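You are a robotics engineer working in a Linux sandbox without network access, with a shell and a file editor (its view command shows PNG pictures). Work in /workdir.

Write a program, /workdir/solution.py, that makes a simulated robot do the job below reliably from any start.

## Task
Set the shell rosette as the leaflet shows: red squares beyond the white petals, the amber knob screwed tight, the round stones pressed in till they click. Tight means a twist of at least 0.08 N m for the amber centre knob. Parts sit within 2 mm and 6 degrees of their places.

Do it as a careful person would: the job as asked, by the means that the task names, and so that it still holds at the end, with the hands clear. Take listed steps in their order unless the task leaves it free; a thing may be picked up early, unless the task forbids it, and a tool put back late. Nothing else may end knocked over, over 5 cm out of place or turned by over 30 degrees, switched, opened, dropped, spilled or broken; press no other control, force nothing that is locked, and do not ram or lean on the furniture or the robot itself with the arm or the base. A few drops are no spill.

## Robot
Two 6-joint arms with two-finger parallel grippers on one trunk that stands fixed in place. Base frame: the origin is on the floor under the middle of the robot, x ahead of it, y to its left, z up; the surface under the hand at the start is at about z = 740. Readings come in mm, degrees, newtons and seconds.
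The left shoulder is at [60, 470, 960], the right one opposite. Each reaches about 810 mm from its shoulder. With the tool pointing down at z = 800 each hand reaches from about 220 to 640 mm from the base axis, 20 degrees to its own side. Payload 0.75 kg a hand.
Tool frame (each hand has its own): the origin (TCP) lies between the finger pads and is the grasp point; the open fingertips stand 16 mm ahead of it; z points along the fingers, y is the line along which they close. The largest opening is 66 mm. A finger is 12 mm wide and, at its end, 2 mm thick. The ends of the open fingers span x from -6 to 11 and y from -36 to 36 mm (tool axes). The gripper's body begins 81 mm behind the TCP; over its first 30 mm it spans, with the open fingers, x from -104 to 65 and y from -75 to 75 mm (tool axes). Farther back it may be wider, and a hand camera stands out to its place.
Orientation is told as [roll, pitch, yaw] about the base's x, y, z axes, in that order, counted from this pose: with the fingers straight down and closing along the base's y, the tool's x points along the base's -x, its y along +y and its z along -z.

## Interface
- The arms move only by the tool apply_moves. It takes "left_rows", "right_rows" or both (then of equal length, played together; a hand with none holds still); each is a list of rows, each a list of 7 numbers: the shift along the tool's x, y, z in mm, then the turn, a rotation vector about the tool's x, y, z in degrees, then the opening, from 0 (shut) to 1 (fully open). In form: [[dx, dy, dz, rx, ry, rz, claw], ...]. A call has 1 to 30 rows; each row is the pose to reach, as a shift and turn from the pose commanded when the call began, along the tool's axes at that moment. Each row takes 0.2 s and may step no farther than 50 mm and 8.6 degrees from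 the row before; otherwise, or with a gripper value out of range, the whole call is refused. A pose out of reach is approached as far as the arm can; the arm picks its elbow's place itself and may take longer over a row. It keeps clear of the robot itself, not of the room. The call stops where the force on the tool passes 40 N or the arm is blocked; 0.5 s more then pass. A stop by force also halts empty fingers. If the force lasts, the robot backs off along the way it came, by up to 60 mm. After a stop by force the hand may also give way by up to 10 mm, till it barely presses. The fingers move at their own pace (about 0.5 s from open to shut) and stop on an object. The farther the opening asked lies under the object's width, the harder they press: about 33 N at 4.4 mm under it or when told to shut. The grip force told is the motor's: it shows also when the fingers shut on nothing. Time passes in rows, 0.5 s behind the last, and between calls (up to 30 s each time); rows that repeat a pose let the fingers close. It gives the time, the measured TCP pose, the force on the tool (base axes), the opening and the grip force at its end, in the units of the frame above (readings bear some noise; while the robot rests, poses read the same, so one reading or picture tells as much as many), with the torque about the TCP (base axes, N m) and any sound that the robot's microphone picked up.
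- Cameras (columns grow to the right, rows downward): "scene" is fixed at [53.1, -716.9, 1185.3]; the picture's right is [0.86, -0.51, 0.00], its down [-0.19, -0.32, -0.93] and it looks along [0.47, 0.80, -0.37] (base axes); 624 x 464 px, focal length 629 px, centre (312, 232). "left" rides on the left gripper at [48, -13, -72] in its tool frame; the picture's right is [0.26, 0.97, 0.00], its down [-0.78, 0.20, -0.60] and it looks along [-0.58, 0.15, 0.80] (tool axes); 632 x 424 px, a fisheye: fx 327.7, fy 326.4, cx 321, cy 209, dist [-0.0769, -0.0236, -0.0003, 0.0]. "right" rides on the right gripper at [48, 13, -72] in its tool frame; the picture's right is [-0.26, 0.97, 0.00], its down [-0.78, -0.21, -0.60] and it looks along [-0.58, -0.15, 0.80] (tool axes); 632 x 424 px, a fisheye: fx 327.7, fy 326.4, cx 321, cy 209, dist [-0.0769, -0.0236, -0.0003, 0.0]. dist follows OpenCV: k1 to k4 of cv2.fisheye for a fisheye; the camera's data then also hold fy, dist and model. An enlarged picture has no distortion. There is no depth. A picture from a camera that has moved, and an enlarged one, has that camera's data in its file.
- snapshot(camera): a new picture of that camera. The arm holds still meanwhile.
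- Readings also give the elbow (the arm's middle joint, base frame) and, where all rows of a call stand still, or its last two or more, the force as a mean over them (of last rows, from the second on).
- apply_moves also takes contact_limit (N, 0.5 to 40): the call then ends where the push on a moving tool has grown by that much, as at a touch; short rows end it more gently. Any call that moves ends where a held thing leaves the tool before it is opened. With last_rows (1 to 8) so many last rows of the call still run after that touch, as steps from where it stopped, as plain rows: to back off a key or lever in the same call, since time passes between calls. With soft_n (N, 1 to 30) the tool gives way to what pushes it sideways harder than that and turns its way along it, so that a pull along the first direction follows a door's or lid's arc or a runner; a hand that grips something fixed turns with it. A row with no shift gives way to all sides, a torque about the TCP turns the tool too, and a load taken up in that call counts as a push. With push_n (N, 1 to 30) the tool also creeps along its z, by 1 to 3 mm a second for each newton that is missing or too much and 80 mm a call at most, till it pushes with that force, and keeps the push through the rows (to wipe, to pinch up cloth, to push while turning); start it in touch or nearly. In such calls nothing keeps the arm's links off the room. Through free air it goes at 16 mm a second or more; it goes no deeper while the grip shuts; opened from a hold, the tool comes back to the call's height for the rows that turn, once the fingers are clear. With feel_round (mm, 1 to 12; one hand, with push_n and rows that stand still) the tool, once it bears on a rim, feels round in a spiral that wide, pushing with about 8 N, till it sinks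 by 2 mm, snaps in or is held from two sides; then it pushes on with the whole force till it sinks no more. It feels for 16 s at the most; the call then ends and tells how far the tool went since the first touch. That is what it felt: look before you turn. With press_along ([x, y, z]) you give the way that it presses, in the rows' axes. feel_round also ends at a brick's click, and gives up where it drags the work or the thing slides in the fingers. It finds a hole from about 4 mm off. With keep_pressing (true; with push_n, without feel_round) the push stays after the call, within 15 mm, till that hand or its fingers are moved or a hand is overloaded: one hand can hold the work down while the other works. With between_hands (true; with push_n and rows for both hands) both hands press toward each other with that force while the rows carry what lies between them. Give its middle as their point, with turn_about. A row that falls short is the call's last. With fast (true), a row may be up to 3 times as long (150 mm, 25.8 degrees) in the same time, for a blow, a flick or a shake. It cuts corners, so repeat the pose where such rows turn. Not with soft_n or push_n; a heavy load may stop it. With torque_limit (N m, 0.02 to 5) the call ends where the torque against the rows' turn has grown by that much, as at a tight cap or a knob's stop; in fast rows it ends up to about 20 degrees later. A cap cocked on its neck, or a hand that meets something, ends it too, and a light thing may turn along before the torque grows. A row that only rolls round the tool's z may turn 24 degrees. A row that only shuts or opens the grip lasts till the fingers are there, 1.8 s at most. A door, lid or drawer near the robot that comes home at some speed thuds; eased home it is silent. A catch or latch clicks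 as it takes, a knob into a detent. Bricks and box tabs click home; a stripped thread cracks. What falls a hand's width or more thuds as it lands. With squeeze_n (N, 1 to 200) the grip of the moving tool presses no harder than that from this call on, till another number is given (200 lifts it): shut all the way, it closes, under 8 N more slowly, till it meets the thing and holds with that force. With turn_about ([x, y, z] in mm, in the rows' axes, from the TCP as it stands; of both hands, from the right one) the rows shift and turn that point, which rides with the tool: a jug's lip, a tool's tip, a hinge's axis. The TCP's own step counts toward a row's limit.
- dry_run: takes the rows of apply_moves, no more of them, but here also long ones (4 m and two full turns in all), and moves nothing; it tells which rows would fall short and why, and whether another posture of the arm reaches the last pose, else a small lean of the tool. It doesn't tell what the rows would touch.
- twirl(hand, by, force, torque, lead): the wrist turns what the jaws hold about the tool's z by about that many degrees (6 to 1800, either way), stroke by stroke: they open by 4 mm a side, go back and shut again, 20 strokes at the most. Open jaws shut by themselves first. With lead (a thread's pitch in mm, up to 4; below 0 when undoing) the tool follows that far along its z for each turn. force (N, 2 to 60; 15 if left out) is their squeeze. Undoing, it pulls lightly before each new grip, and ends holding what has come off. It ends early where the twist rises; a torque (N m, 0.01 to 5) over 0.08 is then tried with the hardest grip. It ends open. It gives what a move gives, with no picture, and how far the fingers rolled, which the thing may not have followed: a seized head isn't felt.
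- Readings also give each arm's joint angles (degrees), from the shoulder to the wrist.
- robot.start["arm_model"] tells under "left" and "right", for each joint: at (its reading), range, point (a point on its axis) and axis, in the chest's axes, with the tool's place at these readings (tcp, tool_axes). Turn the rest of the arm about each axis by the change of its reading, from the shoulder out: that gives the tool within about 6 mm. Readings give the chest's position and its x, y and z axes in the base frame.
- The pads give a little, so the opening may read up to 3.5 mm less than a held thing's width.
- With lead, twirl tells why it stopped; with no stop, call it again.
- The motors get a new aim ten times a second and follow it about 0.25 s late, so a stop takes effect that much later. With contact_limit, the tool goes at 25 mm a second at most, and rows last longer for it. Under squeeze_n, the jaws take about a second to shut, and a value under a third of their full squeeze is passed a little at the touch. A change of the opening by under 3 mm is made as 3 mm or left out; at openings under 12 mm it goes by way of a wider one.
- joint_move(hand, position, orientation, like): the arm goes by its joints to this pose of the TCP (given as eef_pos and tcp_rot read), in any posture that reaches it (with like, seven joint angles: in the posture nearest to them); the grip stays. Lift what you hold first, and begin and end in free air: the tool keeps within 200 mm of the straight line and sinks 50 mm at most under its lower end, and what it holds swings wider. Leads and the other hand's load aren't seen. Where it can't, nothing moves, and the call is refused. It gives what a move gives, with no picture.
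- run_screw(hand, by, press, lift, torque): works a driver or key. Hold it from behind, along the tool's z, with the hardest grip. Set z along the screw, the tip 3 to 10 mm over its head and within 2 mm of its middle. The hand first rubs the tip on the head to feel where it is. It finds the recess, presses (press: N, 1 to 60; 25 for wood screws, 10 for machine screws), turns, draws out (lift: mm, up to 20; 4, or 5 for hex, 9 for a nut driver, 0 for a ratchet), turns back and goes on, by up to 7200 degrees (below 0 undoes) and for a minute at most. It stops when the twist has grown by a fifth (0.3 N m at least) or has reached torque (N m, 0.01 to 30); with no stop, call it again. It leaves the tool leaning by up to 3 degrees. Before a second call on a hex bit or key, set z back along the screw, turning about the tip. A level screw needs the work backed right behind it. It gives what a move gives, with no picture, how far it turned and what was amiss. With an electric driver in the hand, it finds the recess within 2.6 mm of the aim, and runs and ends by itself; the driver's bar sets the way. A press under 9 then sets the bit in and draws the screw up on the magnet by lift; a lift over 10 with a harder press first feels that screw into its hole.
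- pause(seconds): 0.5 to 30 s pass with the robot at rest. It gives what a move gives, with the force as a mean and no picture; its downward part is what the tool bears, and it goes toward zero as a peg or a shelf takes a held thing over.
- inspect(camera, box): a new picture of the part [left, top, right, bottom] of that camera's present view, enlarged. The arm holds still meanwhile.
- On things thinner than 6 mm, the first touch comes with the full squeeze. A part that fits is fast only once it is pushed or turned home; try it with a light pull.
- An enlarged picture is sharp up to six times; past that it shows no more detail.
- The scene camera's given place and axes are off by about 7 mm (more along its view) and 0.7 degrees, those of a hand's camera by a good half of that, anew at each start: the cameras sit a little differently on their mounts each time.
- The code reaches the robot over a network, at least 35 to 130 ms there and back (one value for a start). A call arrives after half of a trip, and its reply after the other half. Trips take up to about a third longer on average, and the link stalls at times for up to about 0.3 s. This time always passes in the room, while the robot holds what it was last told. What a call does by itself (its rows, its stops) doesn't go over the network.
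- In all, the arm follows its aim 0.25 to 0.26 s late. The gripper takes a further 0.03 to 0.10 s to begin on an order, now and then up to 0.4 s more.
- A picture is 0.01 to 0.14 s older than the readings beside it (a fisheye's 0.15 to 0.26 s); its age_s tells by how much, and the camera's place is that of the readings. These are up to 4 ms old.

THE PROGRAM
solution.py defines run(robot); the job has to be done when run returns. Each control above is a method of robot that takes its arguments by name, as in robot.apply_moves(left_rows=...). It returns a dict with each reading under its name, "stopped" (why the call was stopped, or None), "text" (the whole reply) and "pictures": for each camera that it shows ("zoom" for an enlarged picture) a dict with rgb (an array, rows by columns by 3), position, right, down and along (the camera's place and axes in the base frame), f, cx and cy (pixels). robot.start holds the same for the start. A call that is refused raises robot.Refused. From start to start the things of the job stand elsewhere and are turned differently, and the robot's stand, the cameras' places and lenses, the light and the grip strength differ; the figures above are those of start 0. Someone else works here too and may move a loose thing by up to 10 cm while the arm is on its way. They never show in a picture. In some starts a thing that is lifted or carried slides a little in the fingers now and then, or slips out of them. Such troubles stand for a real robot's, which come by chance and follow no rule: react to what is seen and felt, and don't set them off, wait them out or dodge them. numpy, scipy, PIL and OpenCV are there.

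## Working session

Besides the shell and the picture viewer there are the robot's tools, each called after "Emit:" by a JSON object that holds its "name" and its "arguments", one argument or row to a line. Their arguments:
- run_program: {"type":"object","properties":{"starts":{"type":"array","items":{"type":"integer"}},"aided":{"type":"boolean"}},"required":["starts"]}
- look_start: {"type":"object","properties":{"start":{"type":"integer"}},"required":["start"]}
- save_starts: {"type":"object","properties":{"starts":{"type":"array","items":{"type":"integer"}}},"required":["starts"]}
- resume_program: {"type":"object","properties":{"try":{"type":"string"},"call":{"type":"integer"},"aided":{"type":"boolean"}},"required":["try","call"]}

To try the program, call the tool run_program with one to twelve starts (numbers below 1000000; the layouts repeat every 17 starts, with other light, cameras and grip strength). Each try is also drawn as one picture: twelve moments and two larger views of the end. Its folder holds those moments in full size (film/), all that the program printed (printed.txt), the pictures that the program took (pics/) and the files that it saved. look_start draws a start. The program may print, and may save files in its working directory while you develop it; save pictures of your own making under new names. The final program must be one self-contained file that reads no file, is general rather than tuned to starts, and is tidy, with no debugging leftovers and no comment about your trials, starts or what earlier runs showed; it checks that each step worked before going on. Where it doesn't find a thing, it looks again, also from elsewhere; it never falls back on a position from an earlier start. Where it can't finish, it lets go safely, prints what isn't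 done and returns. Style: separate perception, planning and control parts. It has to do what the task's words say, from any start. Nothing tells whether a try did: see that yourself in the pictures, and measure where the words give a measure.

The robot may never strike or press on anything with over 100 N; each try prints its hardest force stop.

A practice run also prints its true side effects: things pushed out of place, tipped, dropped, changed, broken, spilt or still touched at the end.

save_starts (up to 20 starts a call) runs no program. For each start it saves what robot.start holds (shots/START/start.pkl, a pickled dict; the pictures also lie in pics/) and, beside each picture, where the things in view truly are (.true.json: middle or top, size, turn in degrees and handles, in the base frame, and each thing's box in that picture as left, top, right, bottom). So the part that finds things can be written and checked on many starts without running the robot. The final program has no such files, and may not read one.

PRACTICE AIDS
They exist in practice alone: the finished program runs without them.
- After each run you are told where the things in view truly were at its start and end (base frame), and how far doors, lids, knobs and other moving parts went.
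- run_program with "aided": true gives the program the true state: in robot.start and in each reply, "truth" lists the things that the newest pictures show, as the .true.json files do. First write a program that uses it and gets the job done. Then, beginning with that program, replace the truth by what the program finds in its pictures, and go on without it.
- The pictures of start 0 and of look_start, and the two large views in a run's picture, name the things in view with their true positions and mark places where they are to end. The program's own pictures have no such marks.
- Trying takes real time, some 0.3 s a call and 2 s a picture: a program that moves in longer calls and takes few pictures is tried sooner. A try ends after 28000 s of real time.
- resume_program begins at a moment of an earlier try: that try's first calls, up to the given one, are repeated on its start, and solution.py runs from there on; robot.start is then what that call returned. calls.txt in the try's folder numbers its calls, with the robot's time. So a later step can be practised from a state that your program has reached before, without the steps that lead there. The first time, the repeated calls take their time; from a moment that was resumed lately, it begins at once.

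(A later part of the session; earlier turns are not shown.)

```bash
cd /workdir; cat src/e_planning.py
```

```text
from d_parts import *
# ======================================================================================
# Planning: the bench, free room, routes and viewpoints
# ======================================================================================


class Part:
    """A part on the bench: roughly placed at first, with a full pose once it is measured."""

    def __init__(self, colour, place):
        self.colour, self.shape = colour, SHAPES[colour]
        self.place, self.pose, self.seat = np.array(place), None, None
        self.held, self.fast, self.stranded = False, False, False
        self.tries, self.doubts, self.presses = 0, 0, 0

    def __str__(self):
        return f"the {self.colour} {self.shape.name}"

    def lies_at(self, pose):
        self.pose, self.place = pose, put(pose, self.shape.middle)


class Bench:
    """All that is known about the things on the table."""

    STAND_FRONT, STAND_TOP = 165.0, 845.0

    def __init__(self):
        self.plaque = frame(place=[520, 30, RIM_Z])
        self.mat, self.mat_half = frame(place=[480, 30, MAT_Z]), np.array([200.0, 400.0])
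        self.leaflet, self.leaflet_half = frame(place=[630, 30, TABLE_Z]), 500.0
        self.charted, self.home = False, None
        self.parts, self.phantoms, self.lost = [], [], []

    def lose(self, part):
        """Strikes a part off the list, and notes where to look for it."""
        self.parts.remove(part)
        self.lost.append(part.place)

    def move_plaque(self, pose):
        self.plaque = pose
        for part in self.parts:
            if part.seat is not None:
                part.lies_at(pose @ part.seat)

    def loose(self, *colours):
        """The known parts that aren't set yet, of the given colours or of any."""
        return [part for part in self.parts if part.seat is None and part.colour in (colours or SHAPES)]

    def free_seats(self, colour):
        taken = [part.seat[:3, 3] for part in self.parts if part.seat is not None]
        return [seat for seat in seats(colour) if all(norm(seat[:3, 3] - place) > 5 for place in taken)]

    def levels(self, place):
        """The heights that a part near this place may rest on."""
        edge, brim = self.off_mat(place), self.off_plaque(place)
        return [MAT_Z] * int(edge < 20 and brim > -15) + [TABLE_Z] * int(edge > -20) + [RIM_Z - RIM_HEIGHT] * int(brim < 10)

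    def floor(self, place):
        """The height up to which the settings' rims may hide a part near this place."""
        return (RIM_Z + 1.5) * (self.off_plaque(place) < -15)

    def off_mat(self, points):
        return (np.abs(put(inv(self.mat), points)[..., :2]) - self.mat_half).max(-1)

    def off_plaque(self, points):
        return norm(points[..., :2] - self.plaque[:2, 3]) - PLAQUE_RADIUS

    def off_leaflet(self, points):
        local, slope = put(inv(self.leaflet), points), np.radians(LEAFLET_SLOPE)
        front = local[..., 2] * np.cos(slope) - local[..., 0] * np.sin(slope)
        return np.maximum(front, np.maximum(np.abs(local[..., 1]) - self.leaflet_half, local[..., 2] - LEAFLET_HEIGHT))

    def off_ground(self, points):
        """Distance of points from the table, the mat and the plaque."""
        z = points[..., 2]
        return np.minimum(z - TABLE_Z, np.minimum(np.maximum(z - MAT_Z, self.off_mat(points)),
                                                  np.maximum(z - RIM_Z, self.off_plaque(points))))

    def off_furniture(self, points):
        stand = np.maximum(points[..., 0] - self.STAND_FRONT, points[..., 2] - self.STAND_TOP)
        return np.minimum(stand, self.off_leaflet(points))

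    def off_parts(self, points, but=None):
        """Distance of points from the parts; those well above them all count as far."""
        distance = np.full(points.shape[:-1], 999.0)
        low = points[..., 2] < RIM_Z + 70
        near, least = points[low], distance[low]
        for part in self.parts:
            if part is not but and not part.held:
                rough = norm(near - part.place) - part.shape.radius
                close = rough < 10
                if part.pose is not None and close.any():
                    rough[close] = part.shape.distance(put(inv(part.pose), near[close]))
                least = np.minimum(least, rough)
        distance[low] = least
        return distance

    def room(self, tools, points, but=None, margins=0):
        """For each tool pose, how far the given points of the hand stay from everything."""
        placed = points @ np.swapaxes(tools[..., :3, :3], -1, -2) + tools[..., None, :3, 3]
        around = np.minimum(self.off_ground(placed), self.off_furniture(placed) - 8)
        return (np.minimum(around, self.off_parts(placed, but)) - margins).min(-1)


def tool_axes(yaw, tilt=0, lean=0):
    return about(2, yaw) @ DOWN @ about(1, tilt) @ about(0, lean)


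def strain(arm, joints):
    """What a posture costs: it is endless out of reach, and grows near the limits."""
    slack = arm.kinematics.slack(joints)
    cost = 2 * np.exp(-slack / 4) + (joints[..., 3] / 70) ** 2 + (joints[..., 5] / 200) ** 2
    return np.where(slack > 0, cost + 2 * np.exp((12 - joints[..., 4]) / 8), np.inf)


def route(bench, arm, goal, points, margin):
    """Joint places from where the arm is to the goal, raised wherever the hand needs more room."""
    start = arm.joints()
    count = int(np.clip(np.abs((goal - start) * [3, 3, 2, 1, 1, 0.6]).max() / 5, 2, 40)) + 1
    level = arm.pose_at(np.linspace(start, goal, count))
    room = bench.room(level, points)
    lifts = np.zeros(count)
    need = min(margin, max(room[0], room[-1]) + 0.5 * np.ptp(level[:, :3, 3], axis=0).max())
    for _ in range(30):
        tight = room < need - 0.5
        if not tight.any():
            break
        lifts[tight] += 6
        room[tight] = bench.room(shifted(level[tight], lifts[tight, None] * EZ), points)
    lifts = ndimage.maximum_filter1d(lifts, 3)
    path = arm.joints_for(shifted(level, lifts[:, None] * EZ), 14 + np.minimum(lifts, 14))
    return list(path[int(lifts[0] == 0):]) + [goal] * int(lifts[-1] > 0)


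def viewpoints(bench, arm, target, distances, margin, least_steep):
    """Postures that put a target above the fingertips in the picture: joints, sight lines, costs."""
    yaw, tilt, lean, distance = grid(np.arange(-180, 180, 20), np.arange(-45, 31, 15), [-25, 0, 25], distances)
    axes, sight = tool_axes(yaw, tilt, lean), arm.eye[:3, :3] @ about(0, 16)[:, 2]
    tools = frame(axes, target - (axes @ (arm.eye[:3, 3] + distance[:, None] * sight)[..., None])[..., 0])
    joints, lines = arm.joints_for(tools), axes @ sight
    costs = strain(arm, joints)
    good = (costs < 3) & (-lines[:, 2] > least_steep)
    good[good] = bench.room(tools[good], hand_points(FULL_GAP)) > margin
    travel = norm((joints - arm.joints()) * [1, 1, 1, 1, 1, 0.7])
    return joints[good], lines[good], (0.3 * costs + travel / 150)[good]


# ======================================================================================
# Planning: grasps, and chains of them that bring a part to a seat
# ======================================================================================


SPARE, KNOB_ASIDE, MAT_HOLD, STATION_REACH, PICK_REACH = 10.0, 1.0, 90.0, 578.0, 650.0


class Grasps:
    """The ways to hold one kind of part: tool poses in its frame, widths and costs.

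    Seating grasps come from above and keep the fingertips over the rims. The others go all round
    the part; they serve to carry it about and to turn it over. For a part that lies askew, given
    its pose, there are rough grasps instead.
    """

    def __init__(self, shape, askew=None):
        if askew is None:
            rows = [(0, pitch, True) for pitch in ([0] if shape is KNOB else range(-30, 31, 10))]
            rows += itertools.product([0, 90] if shape is PETAL else [0], range(-180, 180, 10), [False])
            table = [self.grasp(shape, *row, flip) for row in rows for flip in (0, 180)]
        else:
            rows = itertools.product(range(0, 360, 15), range(-30, 31, 15), (4, 1, -2))
            table = [self.rough_grasp(shape, askew, *row) for row in rows]
        self.tools, self.widths, self.costs, self.seating = (np.array(values) for values in zip(*table))

    @staticmethod
    def rough_grasp(shape, pose, yaw, tilt, depth):
        """A grasp with level fingers across a part that lies askew."""
        axes = pose[:3, :3].T @ tool_axes(yaw, tilt)
        extent = (shape.corners - shape.middle) @ axes[:, 1]
        spot = shape.middle + axes[:, 1] * (extent.max() + extent.min()) / 2 - depth * pose[2, :3]
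        cost = np.ptp(extent) / 3 + (tilt / 30) ** 2 - depth / 4
        return frame(axes, spot - axes @ TIP), np.ceil(np.ptp(extent)), cost, False

    @staticmethod
    def grasp(shape, turn, pitch, seating, flip):
        axes = about(2, turn) @ about(1, pitch) @ about(2, flip) @ DOWN
        extent = shape.corners @ axes[:, 1]
        touches = np.array([shape.corners[np.abs(extent - end) < 0.01].mean(0) for end in (extent.min(), extent.max())])
        anchor, spot = TIP.copy(), np.r_[touches.mean(0)[:2], shape.waist]
        if not seating:
            spot += axes[:, 2] * (0.28 * shape.waist + np.ptp(touches @ axes[:, 2]) / 2)
        elif shape is KNOB:
            anchor[0], spot[2] = KNOB_ASIDE, RIM_HEIGHT + 3
        else:
            aside = np.clip(-7 * axes[2, 0], -2.5, 2.5) * (shape is not SQUARE)
            anchor[0] += aside
            spot[2] = RIM_HEIGHT + 0.8 + (5 - abs(aside)) * abs(axes[2, 0])
        cost = (pitch / 28) ** 2 if seating else 0.3 + (turn > 0)
        return frame(axes, spot - axes @ anchor), round(np.ptp(extent), 1), cost, seating


GRASPS = {shape: Grasps(shape) for shape in (PETAL, ROUND, SQUARE, KNOB)}


def grasp_costs(bench, arm, part, tools, widths, least_room=0.8, most_lean=5):
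    """What it costs to have the opened fingers round a part at these tool poses; endless if it can't be."""
    lean = np.degrees(np.arcsin(np.abs(tools[..., 2, 1])))
    costs, widths = np.full(lean.shape, np.inf), np.broadcast_to(widths, lean.shape)
    good = (lean < most_lean) & (tools[..., 2, 2] < -0.67)
    costs[good] = strain(arm, arm.joints_for(tools[good])) + (lean[good] / 14) ** 2
    for width in np.unique(widths):
        good = (costs < 6) & (widths == width)
        points = hand_points(width + SPARE)
        room = bench.room(tools[good], points, part, 0.05 * (TIP[2] - points[:, 2]))
        costs[good] += np.where(room > least_room, 0.7 * np.exp(np.minimum(least_room - room, 0) / 1.5), np.inf)
    return np.where(costs < 6, costs, np.inf)


def centring(shape, grasp):
    """How far a part is off the middle between the fingers, which push it there as they close."""
    extent = put(inv(grasp), shape.corners)[:, 1]
    return (extent.max() + extent.min()) / 2


def knob_grip(bench, arm, roll):
    """The upright tool's pose for turning the knob on its stud, with the wrist at a given angle."""
    spot = bench.plaque[:3, 3] + (11 - RIM_HEIGHT) * EZ
    joints = arm.joints_for(frame(DOWN, spot + TIP[2] * EZ))
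    axes = arm.pose_at(np.r_[joints[:5], roll])[:3, :3]
    return frame(axes, spot - axes @ [KNOB_ASIDE, 0, TIP[2]])


def free_spots(bench, arms, part, swept, count=24):
    """Well spread places on the mat where a part could be put down, off the plaque's coming way.

    Those that all the given arms reach come first, and lie closer together.
    """
    x, y = grid(*(np.arange(24 - half, half - 23, 8) for half in bench.mat_half))
    spots = put(bench.mat, np.c_[x, y, 0 * x])
    room = np.minimum(bench.off_parts(spots + 8 * EZ, part), swept_distance(bench, swept, spots) - 8)
    room = np.minimum(room - part.shape.radius, bench.off_furniture(spots) - 70)
    shared = np.all([within_reach(arm, spots) for arm in arms], 0)
    worth = np.where(room > 8, np.minimum(room, 40) - spots[:, 0] / 25 + 30 * shared, -np.inf)
    chosen = []
    while len(chosen) < count and np.isfinite(worth.max()):
        chosen.append(spots[worth.argmax()])
        worth[norm(spots - chosen[-1]) < np.where(shared & (len(chosen) < 8), 28, 45)] = -np.inf
    return np.array(chosen).reshape(-1, 3)


def within_reach(arm, places):
    return norm((places - arm.kinematics.shoulder)[..., :2]) < PICK_REACH


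def swept_distance(bench, shift, points):
    """Distance of points from all that the plaque passes over when it is shifted."""
    away = (points - bench.plaque[:3, 3])[..., :2]
    share = np.clip((away * shift[..., :2]).sum(-1) / (norm(shift) ** 2 + 1e-9), 0, 1)
    return norm(away - share[..., None] * shift[..., :2]) - PLAQUE_RADIUS


def eased(shape, rest, grasp):
    """The tool's pose for putting a part down in one of its ways of resting, and what that costs.

    Where the hand would have to lie too low, the part is let go a little tipped and falls the rest.
    """
    tool = rest @ grasp
    tilt = np.degrees(np.arctan2(tool[2, 0], -tool[2, 2]))
    tipping = np.clip(tilt, -41, 34) - tilt
    if abs(tipping) > (22 if rest[2, 2] > 0.9 else 16):
        return tool, np.inf
    return shape.resting(rot(tipping * tool[:3, 1]) @ rest[:3, :3]) @ grasp, abs(tipping) / 25


class Move:
    """One pick and place: the arm, the tool's pose in the part's frame, and where the part goes."""

    def __init__(self, arm, part, grasp, width):
        self.arm, self.part, self.grasp, self.width = arm, part, grasp, width
        self.seat = self.drop = None


def plan_move(bench, arms, part, free_seats, swept=np.zeros(3), roughly=False):
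    """The first move of the cheapest chain that brings a part to one of some seats, or None.

    The part may be put down on the mat on its way: to turn it over, or to pass it to the other
    hand. Without seats, it is only taken to a free spot.
    """
    shape = part.shape
    grasps = Grasps(shape, part.pose) if roughly else GRASPS[shape]
    twins = shape.twins[:1] if roughly else shape.twins

    def costs(tools, spare=0, **limits):
        return np.array([grasp_costs(bench, arm, part, tools, grasps.widths + spare, **limits) for arm in arms])

    picks = costs((part.pose @ twins)[:, None] @ grasps.tools, most_lean=22) + grasps.costs
    if not np.isfinite(picks).any():
        return None
    ends = (np.reshape(free_seats, (-1, 1, 4, 4)) @ twins).reshape(-1, 4, 4)
    seatings = costs((bench.plaque @ ends)[:, None] @ grasps.tools, -4, least_room=-2) + np.where(grasps.seating, 0, np.inf)
    finish = held = seatings.min(1, initial=np.inf)
    if (picks.min(1) + finish).min() > 4.5:
        spots = free_spots(bench, arms, part, swept)
        spots = spots[norm(spots - part.place) > 30 * roughly]
        rests = shape.resting(part.pose[:3, :3])[None] if roughly else shape.rests
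        yaws = np.arange(0, 360, 30)
        places = frame(about(2, yaws), spots[:, None, None])[..., None, :, :]
        easings = [[eased(shape, rest, grasp) for grasp in grasps.tools] for rest in rests]
        drop_tools, tippings = (np.array([[entry[k] for entry in row] for row in easings])[:, None] for k in (0, 1))
        drop_tools = places @ drop_tools
        drops = costs(drop_tools) + tippings + norm(spots - part.place)[:, None, None, None] / 400
        if len(ends):
            repicks = np.where(tippings > 0, np.inf, drops) + grasps.costs + 3
            for _ in range(4):
                lying = (repicks + held[:, None, None, None]).min((0, -1))
                for shift in range(0, len(yaws), max(1, len(yaws) // shape.folds)):
                    lying[:, :2] = np.minimum(lying[:, :2], np.roll(lying[:, :2], shift, -1))
                totals = drops + lying[..., None]
                held = np.minimum(finish, totals.min((1, 2, 3), initial=np.inf))
        else:
            totals, held = drops, drops.min((1, 2, 3), initial=np.inf)
    chains = picks + held[:, None]
    hand, twin, way = np.unravel_index(chains.argmin(), chains.shape)
    if not np.isfinite(chains.min()):
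        return None
    move = Move(arms[hand], part, twins[twin] @ grasps.tools[way], grasps.widths[way])
    if finish[hand, way] <= held[hand, way]:
        move.seat = ends[seatings[hand, :, way].argmin()] @ inv(twins[twin])
    else:
        options = totals[hand, ..., way]
        move.drop = drop_tools[..., way, :, :][np.unravel_index(options.argmin(), options.shape)]
    return move


def plan_station(bench, arms, parts):
    """The shift of the plaque that brings it into one arm's easy reach for the given parts.

    Parts beyond that arm's reach have to be passed to it, which can't be done with stranded ones.
    """
    x, y = grid(np.arange(-200, 101, 8), np.arange(-280, 281, 8))
    shifts = np.c_[x, y, 0 * x]
    places, length = bench.plaque[:3, 3] + shifts, norm(shifts)
    costs = np.where(length > 0, 1.2 + length / 120, 0)
    for part in bench.parts:
        if part.seat is None:
            costs += 1.3 * (swept_distance(bench, shifts, part.place) < part.shape.radius + 4) * (length > 0)
    costs[(bench.off_mat(places) > -MAT_HOLD) & (length > 0)] = np.inf
    costs[(bench.off_leaflet(places) < PLAQUE_RADIUS + 25) & (length > 0)] = np.inf
    options = []
    for arm in arms:
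        reach = norm((places - arm.kinematics.shoulder)[:, :2]) + 10 * (length > 0)
        passing = sum(1.3 * (not within_reach(arm, part.place))
                      + 20 * (part.stranded and part.place[1] * arm.side < 0) for part in parts)
        options.append(costs + passing + np.maximum(reach - STATION_REACH, 0))
    return shifts[np.min(options, 0).argmin()]


def plan_drag(bench, arms, shift, knob):
    """The arm and the tool's pose for dragging the plaque by its knob, or else by its stud; or None."""
    heights, width = ([10, 13, 15], 28) if knob else ([2.5], 6)
    yaw, tilt, height = grid(np.arange(0, 360, 7.5), np.arange(-40, 41, 5), heights)
    axes = tool_axes(yaw, tilt)
    anchors = TIP + np.clip(-7 * axes[:, 2, :1], -2.5, 2.5) * EX
    tools = frame(axes, bench.plaque[:3, 3] + (height[:, None] - RIM_HEIGHT) * EZ - (axes @ anchors[..., None])[..., 0])
    costs, start = np.array([(tilt / 30) ** 2 + height / 10] * len(arms)), bench.plaque
    for share in (0, 0.5, 1):
        bench.move_plaque(shifted(start, share * shift))
        costs += [grasp_costs(bench, arm, knob, shifted(tools, share * shift), width - 3 * bool(knob),
                              0.5 if knob else -4.2) / 2 for arm in arms]
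    bench.move_plaque(start)
    hand, best = np.unravel_index(costs.argmin(), costs.shape)
    return Move(arms[hand], knob, inv(start) @ tools[best], width) if np.isfinite(costs.min()) else None


def plan_touch(bench, arms, part, spot, stroke=np.zeros(3)):
    """The arm and the tool's pose that put the shut fingertips at a spot, with room for a stroke; or None."""
    yaw, tilt = grid(np.arange(0, 360, 15), np.arange(-35, 36, 2.5))
    axes, points = tool_axes(yaw, tilt), hand_points(0)
    anchors = TIP + np.clip(-12 * axes[:, 2, :1], -4, 4) * EX
    tools = frame(axes, spot - (axes @ anchors[..., None])[..., 0])
    free = bench.room(shifted(tools, stroke), points, part) > 2
    if stroke.any():
        free &= bench.room(tools, points) > 2
    costs = []
    for arm in arms:
        joints = arm.joints_for(tools)
        effort = np.maximum(strain(arm, joints), strain(arm, arm.joints_for(shifted(tools, stroke))))
        costs.append(np.where(free, effort + (tilt / 14) ** 2 + norm(joints - arm.joints()) / 150, np.inf))
    hand, best = np.unravel_index(np.argmin(costs), np.shape(costs))
    return Move(arms[hand], part, inv(part.pose) @ tools[best], 0) if np.isfinite(np.min(costs)) else None


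def plan_topple(bench, arms, part):
    """The touch, and the stroke, that tip a stone from its side onto its sole; the touch may be None."""
    shape, forward = part.shape, unit(part.pose[:3, 2] * [-1, -1, 0])
    heights = put(part.pose, shape.corners)[:, 2]
    landing, stroke = part.place + 17 * forward, (shape.height + 10) * forward
    room = min(bench.off_parts(landing[None], part)[0], bench.off_plaque(landing)) - shape.radius
    if room < 0 or abs(heights.min() - MAT_Z) > 4 or bench.off_mat(landing) > -14:
        return None, stroke
    spot = np.r_[(put(part.pose, [-3 * (shape is PETAL), 0, 0]) - stroke)[:2], MAT_Z + 0.7 * np.ptp(heights)]
    return plan_touch(bench, arms, part, spot, stroke), stroke


def plan_drop(bench, move):
    """The tool's pose for putting a held part down on a free spot, as level as it is now; or None."""
    arm, part = move.arm, move.part
    spots = free_spots(bench, [arm], part, np.zeros(3))
    lying = part.shape.resting((arm.pose() @ inv(move.grasp))[:3, :3])
    tools = frame(about(2, np.arange(0, 360, 15)), spots[:, None]) @ lying @ move.grasp
    costs = grasp_costs(bench, arm, part, tools, move.width, -3, 30) + norm(tools[..., :3, 3] - arm.pose()[:3, 3]) / 200
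    return tools[np.unravel_index(costs.argmin(), costs.shape)] if np.isfinite(costs).any() else None
```

```bash
cd /workdir; cat src/c_plaque.py; cat src/d_parts.py
```

```text
from b_models import *
# ======================================================================================
# Perception: pictures, the plaque, and the calibration of the arms against it
# ======================================================================================


def sample(image, pixels):
    """The image's values at an array of pixel places."""
    places = pixels.reshape(-1, pixels.shape[-2], 2).astype(np.float32)
    values = cv2.remap(image, places, None, cv2.INTER_LINEAR, borderMode=cv2.BORDER_REPLICATE)
    return values.reshape(pixels.shape[:-1] + image.shape[2:])


def tint(rgb, mat):
    """Red and blue against green, and brightness, all as logarithms relative to the mat's colour."""
    level = np.log((rgb + 10) / (mat + 10))
    return level[..., 0] - level[..., 1], level[..., 2] - level[..., 1], level[..., 1]


def camera_pose(picture):
    """The pose that the robot's readings give a picture's camera."""
    left, _, right = np.linalg.svd(np.array([picture[key] for key in ("right", "down", "along")]).T)
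    return frame(left @ right, picture["position"])


class View:
    """An undistorted picture from a hand camera, with the arm's readings at that moment."""

    def __init__(self, picture, arm):
        self.rgb = picture["rgb"].astype(np.float32)
        self.focal, self.centre = picture["f"], np.array([picture["cx"], picture["cy"]])
        self.size = np.array(self.rgb.shape[1::-1])
        self.arm, self.gap, self.read = arm, arm.gap(), arm.read()
        self.refresh()

    def refresh(self):
        """Takes over what is now known of the arm: its errors, and the mat's colour in its camera."""
        arm = self.arm
        self.tool = arm.pose_at(self.read + arm.errors[:6])
        self.pose = self.tool @ arm.eye
        self.fingers = self.mask(put(inv(arm.eye), (piece + EY * self.gap / 2) * [1, side, 1])
                                 for side in (-1, 1) for piece in FINGER_PIECES)
        self.mat = arm.mat
        if self.mat is not None:
            colours = self.rgb[::8, ::8].reshape(-1, 3)
            red, blue, light = tint(colours, self.mat)
            plain = (np.hypot(red, blue) < 0.06) & (np.abs(light) < 0.5)
            if plain.mean() > 0.1:
                self.mat = np.median(colours[plain], 0)

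    def mask(self, bodies):
        """What convex bodies, given by their corners in the camera's frame, cover of the picture."""
        mask = np.zeros(self.rgb.shape[:2], np.uint8)
        for corners in bodies:
            cv2.fillConvexPoly(mask, cv2.convexHull(np.clip(self.pixels(corners), -2e4, 2e4).astype(np.int32)), 255)
        return mask

    def behind_fingers(self, pixels):
        return sample(self.fingers, pixels) > 0

    def pixels(self, local):
        """Pixel places of points given in the camera's frame."""
        return self.centre + self.focal * local[..., :2] / np.maximum(local[..., 2:], 1e-3)

    def project(self, points):
        return self.pixels(put(inv(self.pose), points))

    def rays(self, pixels):
        local = np.concatenate([(pixels - self.centre) / self.focal, np.ones_like(pixels[..., :1])], -1)
        return unit(local @ self.pose[:3, :3].T)

    def on_level(self, pixels, height):
        """Where the pixels' rays meet a level plane."""
        rays = self.rays(pixels)
        return self.pose[:3, 3] + rays * (height - self.pose[2, 3]) / np.minimum(rays[..., 2:], -1e-3)

    def shows(self, pixels, margin=2):
        return ((pixels > margin) & (pixels < self.size - 1 - margin)).all(-1)

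    def colours_at(self, points):
        """The colours of base frame points; not a number where they aren't well seen."""
        local = put(inv(self.pose), points)
        pixels = self.pixels(local)
        seen = self.shows(pixels) & ~self.behind_fingers(pixels) & (local[..., 2] > 30)
        seen &= self.pose[2, 3] - points[..., 2] > 0.45 * norm(local)
        return np.where(seen[..., None], sample(self.rgb, pixels), np.nan)


def goldness(view):
    gold = np.clip(view.rgb[..., 1] - 0.5 * view.rgb[..., 2], 0, None) + 20
    return cv2.GaussianBlur(gold, (0, 0), 0.7)


def search_plaque(view, guess, reach, turns, scales):
    """Rough pose of the plaque in the camera's frame, by matching the rims' pattern near a guess."""
    span = np.arange(-110 - reach, 110 + reach, 0.5)
    x, y = np.meshgrid(span, span)
    pixels = view.pixels(put(guess, np.stack([x, y, 0 * x], -1)))
    disc = cv2.getStructuringElement(cv2.MORPH_ELLIPSE, (15, 15))
    ridges = cv2.morphologyEx(sample(np.log(goldness(view)), pixels), cv2.MORPH_TOPHAT, disc)
    ridges = (np.clip(ridges, 0, 0.6) * view.shows(pixels) * ~view.behind_fingers(pixels)).astype(np.float32)
    ridges = cv2.resize(ridges, None, fx=0.5, fy=0.5, interpolation=cv2.INTER_AREA)
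    ridges = cv2.GaussianBlur(ridges, (0, 0), 1.3) - cv2.GaussianBlur(ridges, (0, 0), 6)
    middle, best = RIM - 0.8 * RIM_NORMALS, (-np.inf, None)
    for turn, scale in itertools.product(turns, scales):
        pattern = scale * middle @ about(2, turn).T
        stencil = np.zeros((220, 220), np.float32)
        stencil[tuple(np.round(pattern[:, 1::-1] + 110).astype(int).T)] = 1
        _, score, _, place = cv2.minMaxLoc(cv2.matchTemplate(ridges, stencil, cv2.TM_CCORR))
        if score > best[0]:
            best = score, pattern + np.r_[np.array(place) - reach + 0.25, 0], turn, np.array(place) - reach
    local = put(guess, best[1])
    seen = view.shows(view.pixels(local)) & (local[:, 2] > 20)
    if seen.sum() < 30:
        return None
    camera, rays = inv(guess @ frame(about(2, best[2]), np.r_[best[3], 0])), unit(local[seen])

    def misses(change):
        points = put(inv(nudged(camera, change)), middle[seen])
        return np.r_[np.cross(points, rays).ravel(), 2 * change[3:5]]

    return inv(nudged(camera, optimize.least_squares(misses, np.zeros(6)).x))


def edge_peaks(slopes, steps):
    """Place and height of the highest value in each row, and whether it lies inside the row."""
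    rows, peak = np.arange(len(slopes)), slopes[:, 1:-1].argmax(1) + 1
    before, top, after = (slopes[rows, peak + k] for k in (-1, 0, 1))
    fine = np.clip(0.5 * (before - after) / np.minimum(before - 2 * top + after, -1e-6), -1, 1)
    return steps[peak] + fine * (steps[1] - steps[0]), top, (peak > 1) & (peak < len(steps) - 2)


def trace_plaque(view, guess, covers, level):
    """Exact pose of the plaque in the camera's frame from the rims' edges, or None.

    Covers are the corners, in the camera's frame, of bodies that may hide some of the rims. Where
    the guess is known to lie level, a few rims are enough.
    """
    gold, camera, hidden = goldness(view), inv(guess), view.fingers | view.mask(covers)
    for reach in (4, 3, 2.2, 1.6, 1.2, 1.0):
        steps = np.linspace(-reach, reach, 41)
        pitch = steps[1] - steps[0]
        local = put(inv(camera), RIM[:, None] + RIM_NORMALS[:, None] * steps[:, None])
        pixels = view.pixels(local)
        seen = view.shows(pixels).all(1) & (local[:, 0, 2] > 20) & ~sample(hidden, pixels[:, 10:31]).any(1)
        values = sample(gold, pixels)
        slopes = -ndimage.gaussian_filter1d(values, max(1, 0.25 / pitch), axis=1, order=1) / pitch
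        place, height, inside = edge_peaks(slopes, steps)
        found = seen & inside & (height > 0.2 * values.mean(1))
        if found.sum() < 20:
            return None
        points, normals = RIM[found], RIM_NORMALS[found]
        rays = put(inv(camera), points + normals * place[found, None])

        def misses(change):
            moved = nudged(camera, change)
            turned = rays @ moved[:3, :3].T
            hits = moved[:3, 3] - turned * (moved[2, 3] / turned[:, 2:])
            leaning = np.degrees(moved[:2, :3] @ guess[:3, 2])
            return np.r_[((hits - points) * normals).sum(1), 0.01 * change, 0.2 * level * leaning]

        fit = optimize.least_squares(misses, np.zeros(6), loss="cauchy", f_scale=reach / 6, max_nfev=12)
        camera = nudged(camera, fit.x)
    agreeing = (np.abs(fit.fun[:len(points)]) < max(0.3, 0.6 * camera[2, 3] / view.focal)).sum()
    needed = np.clip(0.6 * seen.sum(), 28 if level else 60, 60)
    return inv(camera) if agreeing > max(needed, 0.45 * seen.sum()) else None


def flat_pose(pose, height):
    """The pose laid level at a height."""
    return frame(about(2, heading(pose[:3, 0])), np.r_[pose[:2, 3], height])


def calibrate(arms, sightings):
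    """Fits each arm's joint errors, camera mount and stand.

    A sighting is an arm, its joint readings and the plaque's pose as its camera saw it. The plaque
    lies level, and sightings close in time agree about it unless it was moved between them. Edges
    of the fingertips, where an arm has seen them, tie its camera to its tool.
    """
    spread = np.r_[1.5, 0.5, 0.5, 4, 1.5, 3, 4, 4, 6, 0.5, 0.5, 0.5, 1, 1, 2]
    owners = np.array([arms.index(sighting[0]) for sighting in sightings])
    readings, seen = (np.array([sighting[k] for sighting in sightings]) for k in (1, 2))

    def misses(values, softness):
        plaques, rows = np.zeros_like(seen), []
        for k, (arm, errors) in enumerate(zip(arms, values.reshape(len(arms), -1))):
            eye, own = nudged(arm.mount, errors[6:12]), owners == k
            tools = shifted(arm.kinematics.pose(readings[own] + errors[:6]), errors[12:])
            plaques[own] = tools @ eye @ seen[own]
            points, normals = arm.finger_edges
            rows.append(0.6 * (put(inv(eye), points) * normals).sum(1, keepdims=True))
        rows += [plaques[:, 2, 3:] - RIM_Z, 150 * plaques[:, :2, 2]]
        for lag in (1, 2, 3):
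            rows.append(((plaques[lag:] - plaques[:-lag])[:, :2, ::3] * [80, 0.5]).reshape(-1, 4))
        sizes = [norm(row)[:, None] / softness + 1e-9 for row in rows]
        softened = [(row * np.sqrt(np.log1p(size ** 2)) / size).ravel() for row, size in zip(rows, sizes)]
        return np.concatenate([0.3 * values / np.tile(spread, len(arms)), *softened])

    values = np.concatenate([arm.errors for arm in arms])
    for softness in (6, 2, 0.7):
        values = optimize.least_squares(misses, values, args=(softness,), max_nfev=15).x
    for arm, errors in zip(arms, values.reshape(len(arms), -1)):
        arm.errors = errors
from c_plaque import *
# ======================================================================================
# Perception: the parts, by their colours and their outlines
# ======================================================================================

TINTS = {"white": (-0.07, 0.16), "pink": (0.34, 0.27), "red": (0.93, 0.08),
         "blue": (-0.34, 0.77), "teal": (-0.77, 0.16), "amber": (0.2, -0.8)}
REACHES, SHADE = (4, 2.5, 1.6, 1.0, 0.7, 0.7), 0.5
RESTING, LOOSE = np.diag([0, 0, 0.4, 4, 4, 0]), np.diag([0.003] * 3 + [1e-4] * 3)


def ramp(values, low, high):
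    return np.clip((values - low) / (high - low), 0, 1)


def likeness(rgb, mat, colour):
    """How surely each pixel has the colour of a part, from 0 to 1."""
    red, blue, light = tint(rgb, mat)
    if colour == "white":
        return ramp(light, 0.1, 0.35) * ramp(blue, 0.02, 0.1) * ramp(-np.abs(red + 0.06), -0.2, -0.12)
    a, b = TINTS[colour]
    along, across = (red * a + blue * b) / (a * a + b * b), (blue * a - red * b) / (a * a + b * b)
    spread = 0.75 if colour == "amber" else 0.4
    return (ramp(along, 0.35, 0.6) * ramp(spread - np.abs(across) / np.maximum(along, 0.1), -0.1, 0.1)
            * ramp(light + np.maximum(red, blue), -1.2, -0.8))


def silhouette(view, points, count):
    """Evenly spaced places on the outline of a convex body: its points, their pixels, the normals."""
    pixels = view.project(points)
    ring = cv2.convexHull(pixels.astype(np.float32), returnPoints=False)[:, 0]
    after = np.roll(ring, -1)
    sides = pixels[after] - pixels[ring]
    ends = np.cumsum(norm(sides))
    stations = (np.arange(count) + 0.5) * ends[-1] / count
    side = np.searchsorted(ends, stations)
    share = 1 - ((ends[side] - stations) / norm(sides[side]))[:, None]
    places = points[ring[side]] * (1 - share) + points[after[side]] * share
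    return places, view.project(places), unit(sides[side][:, ::-1] * [1, -1])


def tangent_planes(view, pixels, normals):
    """Outward normals of the planes through the camera and lines in its picture."""
    local = np.c_[normals * view.focal, -(normals * (pixels - view.centre)).sum(1)]
    return unit(local) @ view.pose[:3, :3].T


def outline_odds(colours, mat, colour, pitch, blur, rimmed):
    """Weights for places along lines out of a part: its colour ends at its outline, and no rim lies within."""
    beyond = np.cumsum(likeness(colours, mat, colour)[:, ::-1], 1)[:, ::-1] * pitch
    within = np.cumsum(likeness(colours, mat, "amber") * (beyond < 0.3), 1) * pitch * rimmed
    return np.exp(-(np.maximum(beyond - blur, 0) + np.clip(within - blur - 0.2, 0, 0.6)) / 0.8)


def trace_edges(view, points, colour, reach, count=64, floor=0):
    """Looks for the sharp edge of a body within reach of where its outline is expected.

    Gives the outline's points, the planes that the edges lie in, and how clear each edge is
    (below zero where it is hidden, or lower than the floor).
    """
    places, pixels, normals = silhouette(view, points, count)
    scale = view.focal / max(put(inv(view.pose), places)[:, 2].mean(), 30)
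    pitch = max(0.7, reach * scale / 24)
    half = int(np.ceil((reach * scale + 4) / pitch))
    steps = np.arange(-half, half + 1) * pitch
    lines = pixels[:, None] + normals[:, None] * steps[:, None]
    beside = normals[:, None, ::-1] * [1, -1] * max(1.0, 0.15 * scale)
    colours = np.mean([sample(view.rgb, lines + k * beside) for k in (-2, -1, 0, 1, 2)], 0)
    slopes = norm(ndimage.gaussian_filter1d(np.log(colours + 30), max(1, 1.0 / pitch), axis=1, order=1))
    slopes = np.sqrt(slopes / pitch + 1e-6)
    if colour:
        slopes = slopes * outline_odds(colours, view.mat, colour, pitch / scale, 1.5 / scale, floor > 0 and colour != "amber")
    place, height, inside = edge_peaks(slopes * np.exp(-0.35 * (steps / steps[-1]) ** 2), steps)
    clear = ramp(height, 0.06, 0.14) * inside
    core = lines[:, np.abs(steps) <= 0.7 * scale + 2]
    hidden = ~view.shows(core).all(1) | (places[:, 2] < floor)
    if colour:
        hidden |= view.behind_fingers(core).any(1)
        hidden |= view.behind_fingers((pixels + normals * place[:, None])[:, None])[:, 0]
    return places, tangent_planes(view, pixels + normals * place[:, None], normals), np.where(hidden, -1, clear)


def align(poses, terms, prior, softness):
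    """One robust step that brings a body's points onto their planes; gives its poses and the misses.

    Each picture has a term and a pose. As a camera's place is never quite right, the further poses
    may shift a little against the first one. The prior is a pose and a stiffness about it.
    """
    points, normals, levels, weights = (np.concatenate(values) for values in zip(*terms))
    owners = np.repeat(np.arange(len(terms)), [len(term[0]) for term in terms])
    misses = (points * normals).sum(1) - levels
    slopes = np.hstack([normals, np.radians(np.cross(points - poses[owners, :3, 3], normals)),
                        *(normals * (owners == k)[:, None] for k in range(1, len(terms)))])
    slips = (poses[1:, :3, 3] - poses[0, :3, 3]).ravel()
    stiffness = np.diag(np.r_[[1e-3] * 3, [2e-4] * 3, [0.3] * len(slips)])
    stiffness[:6, :6] += prior[1]
    pull, change = np.r_[prior[1] @ offset(poses[0], prior[0]), -0.3 * slips], np.zeros(len(stiffness))
    for _ in range(4):
        trust = np.maximum(weights, 0) / (1 + ((misses + slopes @ change) / softness) ** 2)
        change = np.linalg.solve(slopes.T * trust @ slopes + stiffness, pull - slopes.T @ (trust * misses))
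    change /= max(1, np.abs(change).max() / 25)
    places = poses[:, :3, 3] + change[:3] + np.r_[0, 0, 0, change[6:]].reshape(-1, 3)
    return frame(rot(change[3:6]) @ poses[:, :3, :3], places), misses + slopes @ change


def fit_edges(views, corners, colour, pose, prior, reaches, floor):
    """Refines a part's pose on its edges; also gives the share of its outline that agrees."""
    poses = np.array([pose] * len(views))
    for reach in reaches:
        terms = []
        for view, pose in zip(views, poses):
            places, normals, clear = trace_edges(view, put(pose, corners), colour, reach, floor=floor)
            terms.append((places, normals, normals @ view.pose[:3, 3], clear))
        poses, misses = align(poses, terms, prior, reach / 4)
    clear = np.concatenate([term[3] for term in terms])
    agreeing = (np.maximum(clear, 0) * np.exp(-(misses / 0.2) ** 2)).sum()
    return poses[0], agreeing / max((clear >= 0).sum(), 24 * len(views))


def colour_patch(view, colour, place, radius):
    """The outline in pixels of the patch of a colour that lies nearest to a place, or None."""
    middle = view.project(place)
    span = radius * view.focal / max(put(inv(view.pose), place)[2], 20)
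    stride = max(1, int(span / 80))
    axes = [np.arange(max(0, int(m - span)), min(size, int(m + span)), stride) for m, size in zip(middle, view.size)]
    if min(map(len, axes)) < 5:
        return None
    pixels = np.stack(np.meshgrid(*axes), -1)
    colours, free = sample(view.rgb, pixels), ~view.behind_fingers(pixels)
    shade = np.clip(np.median(colours[free, 1]) / view.mat[1], SHADE, 1.1) if free.any() else 1
    mask = (likeness(colours, shade * view.mat, colour) > 0.4) & free
    grain = max(2, int(span / stride / radius * (4 if colour == "amber" else 1)))
    mask = cv2.morphologyEx(mask.astype(np.uint8), cv2.MORPH_CLOSE, np.ones((3, 3), np.uint8))
    mask = ndimage.binary_opening(ndimage.binary_fill_holes(mask), np.ones((grain, grain)))
    labels, count = ndimage.label(mask)
    patches = [pixels[labels == k + 1] for k in range(count)]
    patches = [p for p in patches if len(p) * (stride * radius / span) ** 2 > 50]
    if not patches:
        return None
    return cv2.convexHull(min(patches, key=lambda p: norm(p.mean(0) - middle)).astype(np.float32))[:, 0]


def patch_planes(views, colour, place, radius):
    """Planes that touch a part's colour patches from all round, and how far the part must reach each."""
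    normals, found = about(2, np.arange(0, 360, 11.25))[:, :2, 0], []
    for view in views:
        patch = colour_patch(view, colour, place, radius)
        if patch is None:
            return None
        pixels = patch[(normals @ patch.T).argmax(1)]
        outside = pixels[:, None] + normals[:, None] * np.array([2, 5, 9])[:, None]
        free = view.shows(outside).all(1) & ~view.behind_fingers(outside).any(1)
        planes = tangent_planes(view, pixels, normals)
        found.append((planes, planes @ view.pose[:3, 3] + 0.3, free * (0.15 if colour == "white" else 0.5)))
    return [np.concatenate(values) for values in zip(*found)]


def fit_patches(planes, corners, pose, prior, rounds=7):
    """Rough pose of a part from the planes round its colour patches, and the mean misfit."""
    normals, levels, snug = planes
    for _ in range(rounds):
        placed = put(pose, corners)
        points = placed[(normals @ placed.T).argmax(1)]
        weights = np.where((points * normals).sum(1) < levels, 1, snug)
        (pose,), misses = align(pose[None], [(points, normals, levels, weights)], prior, 1.5)
    return pose, np.mean(weights * np.log1p(misses ** 2))


def best_fits(views, planes, shape, colour, starts, stiffness, count, floor):
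    """Edge fits from those of the starting poses that go best with the colour patches."""
    rough = [(*fit_patches(planes, shape.corners, start, (start, stiffness)), start) for start in starts]
    tried, fits = [], []
    for pose, _, start in sorted(rough, key=lambda fit: fit[1]):
        if len(tried) < count and all(shape.apart(pose, other) > 1.5 for other in tried):
            tried.append(pose)
            fits.append(fit_edges(views, shape.corners, colour, pose, (start, stiffness), REACHES, floor))
    return fits


def sole_evidence(view, shape, pose):
    """From -1 to 1: whether the crisp rim of the flat sole shows where this pose would have it."""
    sight = view.pose[:3, 3] - pose[:3, 3]
    if unit(sight) @ pose[:3, 2] > -0.3 or shape is KNOB:
        return 0
    places, pixels, normals = silhouette(view, put(pose, shape.corners[shape.corners[:, 2] == 0]), 240)
    lines = pixels[:, None] + normals[:, None] * np.linspace(-1.2, 1.2, 49)[:, None] * view.focal / norm(sight)
    colours = ndimage.uniform_filter1d(np.log(sample(view.rgb, lines) + 30), 10, axis=0, mode="wrap")
    fine, coarse = (ndimage.gaussian_filter1d(colours, width, axis=1, order=1) for width in (1.5, 4.5))
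    facing = (unit(places - pose[:3, 3]) - pose[:3, 2]) @ unit(sight)
    crisp = norm(fine - coarse)[facing > min(0.7, np.median(facing)), 16:33].max(1)
    return 2 * ramp(np.percentile(crisp, 30), 0.005, 0.015) - 1


def locate_part(views, colour, place, levels, floor):
    """The pose of a loose part, the share of its outline that agrees, and its lead over other attitudes.

    It may rest in any of its ways on one of the given levels, or lean on something. What lies
    lower than the floor may be hidden.
    """
    shape, fits, starts = SHAPES[colour], [], []
    planes = patch_planes(views, colour, place, 35)
    if planes is None:
        return None, 0, 0
    for level, (way, rest) in itertools.product(levels, enumerate(shape.rests)):
        turns = np.arange(0, 360 / shape.folds if way < 2 else 360, 30 if shape is SQUARE and way < 2 else 45)
        starts += [frame(about(2, turns), np.r_[place[:2], level]) @ rest]
        fits += best_fits(views, planes, shape, colour, starts[-1], RESTING, 3, floor)
    if max(share for _, share in fits) < 0.75:
        leaning = best_fits(views, planes, shape, colour, np.vstack(starts[:len(shape.rests)]), LOOSE, 8, floor)
        fits += [(pose, share - 0.1) for pose, share in leaning if shape.lean(pose) > 7 or not levels]
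    scores = np.array([share + 0.15 * np.mean([sole_evidence(view, shape, pose) for view in views])
                       for pose, share in fits])
    pose, share = fits[scores.argmax()]
    rivals = [angle_between(other[2, :3], shape.twins[:, :3, :3] @ pose[2, :3]).min() > 20 for other, _ in fits]
    return shape.upheld(pose), share, scores.max() - scores[rivals].max(initial=0)


def refit_part(view, colour, guess, stiffness, floor=0):
    """The pose of a part that should lie near a guess, and the share of its outline that agrees."""
    shape, prior = SHAPES[colour], (guess, stiffness)
    fits = [fit_edges([view], shape.corners, colour, guess, prior, REACHES[first:], floor) for first in (1, 3)]
    if max(share for _, share in fits) < 0.7:
        planes = patch_planes([view], colour, put(guess, shape.middle), 30)
        if planes is None:
            pose, share = fit_edges([view], shape.corners, colour, guess, prior, REACHES, floor)
            return pose, share - 0.2
        rough = fit_patches(planes, shape.corners, guess, prior)[0]
        fits += [fit_edges([view], shape.corners, colour, start, prior, REACHES, floor) for start in (guess, rough)]
    return max(fits, key=lambda fit: fit[1] - 0.04 * norm(offset(guess, fit[0])[:3]))


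def shows_colour(view, colour, pose):
    """Whether a part's colour shows on most of its top, were it at this pose."""
    shape = SHAPES[colour]
    colours = view.colours_at(put(pose, shape.corners[shape.corners[:, 2] > shape.height - 1.5]))
    return np.mean(likeness(np.nan_to_num(colours), SHADE * view.mat, colour) > 0.4) > 0.4


def sits_well(view, colour, seat):
    """Whether a stone lies level in its setting; only a square has room enough to lie turned in it."""
    shape = SHAPES[colour]
    pose, share = refit_part(view, colour, seat, np.diag([0.1, 0.1, 0.1, 0.02, 0.02, 0.02]), seat[2, 3] + 6.5)
    change = offset(seat, pose)
    trace("seat", colour, change, share, seat)
    return (share > 0.3 and norm(change[:2]) < 1.8 and change[2] < 2.8 and norm(change[3:5]) < 5
            and (shape is not SQUARE or abs(change[5]) < 5) and shows_colour(view, colour, seat))


def knob_height(view, plaque):
    """How high over the plaque's face the knob stands on the stud; None if it doesn't."""
    guesses = [plaque @ frame(place=(height - RIM_HEIGHT) * EZ) for height in (1, 5.5)]
    stiffness = np.diag([0.3, 0.3, 0.01, 1, 1, 4])
    pose, share = max((refit_part(view, "amber", guess, stiffness, plaque[2, 3]) for guess in guesses), key=lambda fit: fit[1])
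    place = (inv(plaque) @ pose)[:3, 3] + RIM_HEIGHT * EZ
    trace("knob", place, share)
    return place[2] if share > 0.3 and norm(place[:2]) < 2.5 else None


def finger_edges(view):
    """Points on the fingertips' outlines, and the planes in the camera's frame that they are seen in."""
    shift = np.zeros(3)
    for reach in (3, 1.5, 0.8):
        fingers = [(FINGER_END + EY * view.gap / 2) * [1, side, 1] + shift for side in (-1, 1)]
        traces = [trace_edges(view, put(view.tool, finger), None, reach, 90) for finger in fingers]
        places, normals, clear = (np.concatenate(values) for values in zip(*traces))
        points = put(inv(view.tool), places) - shift
        found = (clear > 0.5) & (points[:, 2] > -5)
        term = places[found], normals[found], normals[found] @ view.pose[:3, 3], clear[found]
        rigid = view.tool, np.diag([0.05] * 3 + [1e3] * 3)
        shift = shift + (inv(view.tool) @ align(view.tool[None], [term], rigid, reach / 4)[0])[0, :3, 3]
    return points[found], normals[found] @ view.pose[:3, :3]


def mat_colour(views, plaque):
    """The colour of the mat, from a ring round the near side of the plaque."""
    radius, angle = grid([120, 130, 140], np.arange(80, 280, 5))
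    ring = plaque[:3, 3] * [1, 1, 0] + MAT_Z * EZ + radius[:, None] * about(2, angle)[..., 0]
    colours = np.vstack([view.colours_at(ring) for view in views])
    colours = colours[colours[:, 0] > 1.2 * colours[:, 2]]
    return np.median(colours, 0)


def chart(views):
    """The table from above: a grid of places, and the median tint that the views give each."""
    x, y = np.meshgrid(np.arange(150, 950, 2.0), np.arange(-560, 560, 2.0), indexing="ij")
    places = np.stack([x, y, np.full_like(x, MAT_Z)], -1)
    tints = np.sort([np.stack(tint(view.colours_at(places), view.mat), -1).astype(np.float16) for view in views], 0)
    middle = (~np.isnan(tints)).sum(0, keepdims=True) // 2
    return places, np.nan_to_num(np.take_along_axis(tints, middle, 0)[0].astype(np.float32), nan=-1)


def find_mat(places, tints, plaque):
    """The mat's pose and half sizes: the patch of its colour that the plaque lies on."""
    plain = (norm(tints[..., :2]) < 0.09) & (np.abs(tints[..., 2]) < 0.6)
    distance = norm(places[..., :2] - plaque[:2, 3])
    labels, _ = ndimage.label(ndimage.binary_opening(plain & (distance > PLAQUE_RADIUS), np.ones((9, 9))))
    near = np.bincount(labels[(labels > 0) & (distance < 170)]).argmax()
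    middle, size, turn = cv2.minAreaRect(places[labels == near][:, :2].astype(np.float32))
    quarter = round(turn / 90)
    return frame(about(2, turn - 90 * quarter), np.r_[middle, MAT_Z]), np.roll(size, quarter) / 2 + 1


def find_leaflet(places, tints, mat, half):
    """Pose and half width of the leaflet's foot: the first step up in brightness behind the mat."""
    depth = put(inv(mat), places)[..., 0] - half[0]
    light = ndimage.uniform_filter(tints[..., 2], 3)
    rise = np.roll(light, -2, 0) - np.roll(light, 3, 0)
    steps = (rise > 0.22) & (np.roll(light, -2, 0) > -0.1) & (depth > 20) & (depth < 200) & (np.roll(light, 4, 0) > -0.9)
    columns = np.flatnonzero(steps.any(0))
    feet = places[steps.argmax(0)[columns], columns]
    best = np.zeros(len(feet), bool)
    for a, b in itertools.combinations(feet[::6], 2):
        if abs(b[0] - a[0]) < 0.4 * abs(b[1] - a[1]):
            best = max(best, np.abs(np.cross(feet - a, unit(b - a))[:, 2]) < 4, key=np.sum)
    line = max(np.split(feet[best], np.flatnonzero(np.diff(feet[best, 1]) > 25) + 1), key=len)
    if len(line) < 80:
        return mat @ frame(place=[half[0] + 35, 0, TABLE_Z - MAT_Z]), half[1]
    slope, start = np.polyfit(line[:, 1], line[:, 0], 1)
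    middle, seen = (line[0, 1] + line[-1, 1]) / 2, np.ptp(line[:, 1]) / 2
    pose = frame(about(2, -np.degrees(np.arctan(slope))), [start + slope * middle - 5, middle, TABLE_Z])
    return pose, max(seen, 2 * LEAFLET_HALF - seen)


def spot_parts(view, plaque):
    """Colour, rough place and worth of every patch in a picture that could be a part."""
    spots = []
    for colour in TINTS:
        mask = (likeness(cv2.blur(view.rgb, (2, 2)), view.mat, colour) > 0.45) & (view.fingers == 0)
        mask = cv2.morphologyEx(mask.astype(np.uint8), cv2.MORPH_CLOSE, np.ones((3, 3), np.uint8))
        grain = int(max(2, (6 if colour == "amber" else 3) * view.focal / (view.pose[2, 3] - MAT_Z) / 1.2))
        mask = cv2.morphologyEx(mask, cv2.MORPH_OPEN, np.ones((grain, grain), np.uint8))
        _, _, boxes, middles = cv2.connectedComponentsWithStats(mask)
        for box, middle in zip(boxes[1:], middles[1:]):
            place = view.on_level(middle, RIM_Z + SHAPES[colour].middle[2] - 2)
            if norm((place - plaque[:3, 3])[:2]) > PLAQUE_RADIUS:
                place = view.on_level(middle, MAT_Z + SHAPES[colour].middle[2] + 1)
            local, ray = put(inv(view.pose), place), view.rays(middle)
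            area = box[4] * (local[2] / view.focal) ** 2 * local[2] / norm(local)
            least, most = (300, 1800) if colour == "amber" else (130, 1500)
            if least < area < most and -ray[2] > 0.4 and box[4] > 0.3 * box[2] * box[3]:
                spots.append((colour, place, ray[2] ** 4 * min(area / least, 2.5)))
    return spots
```

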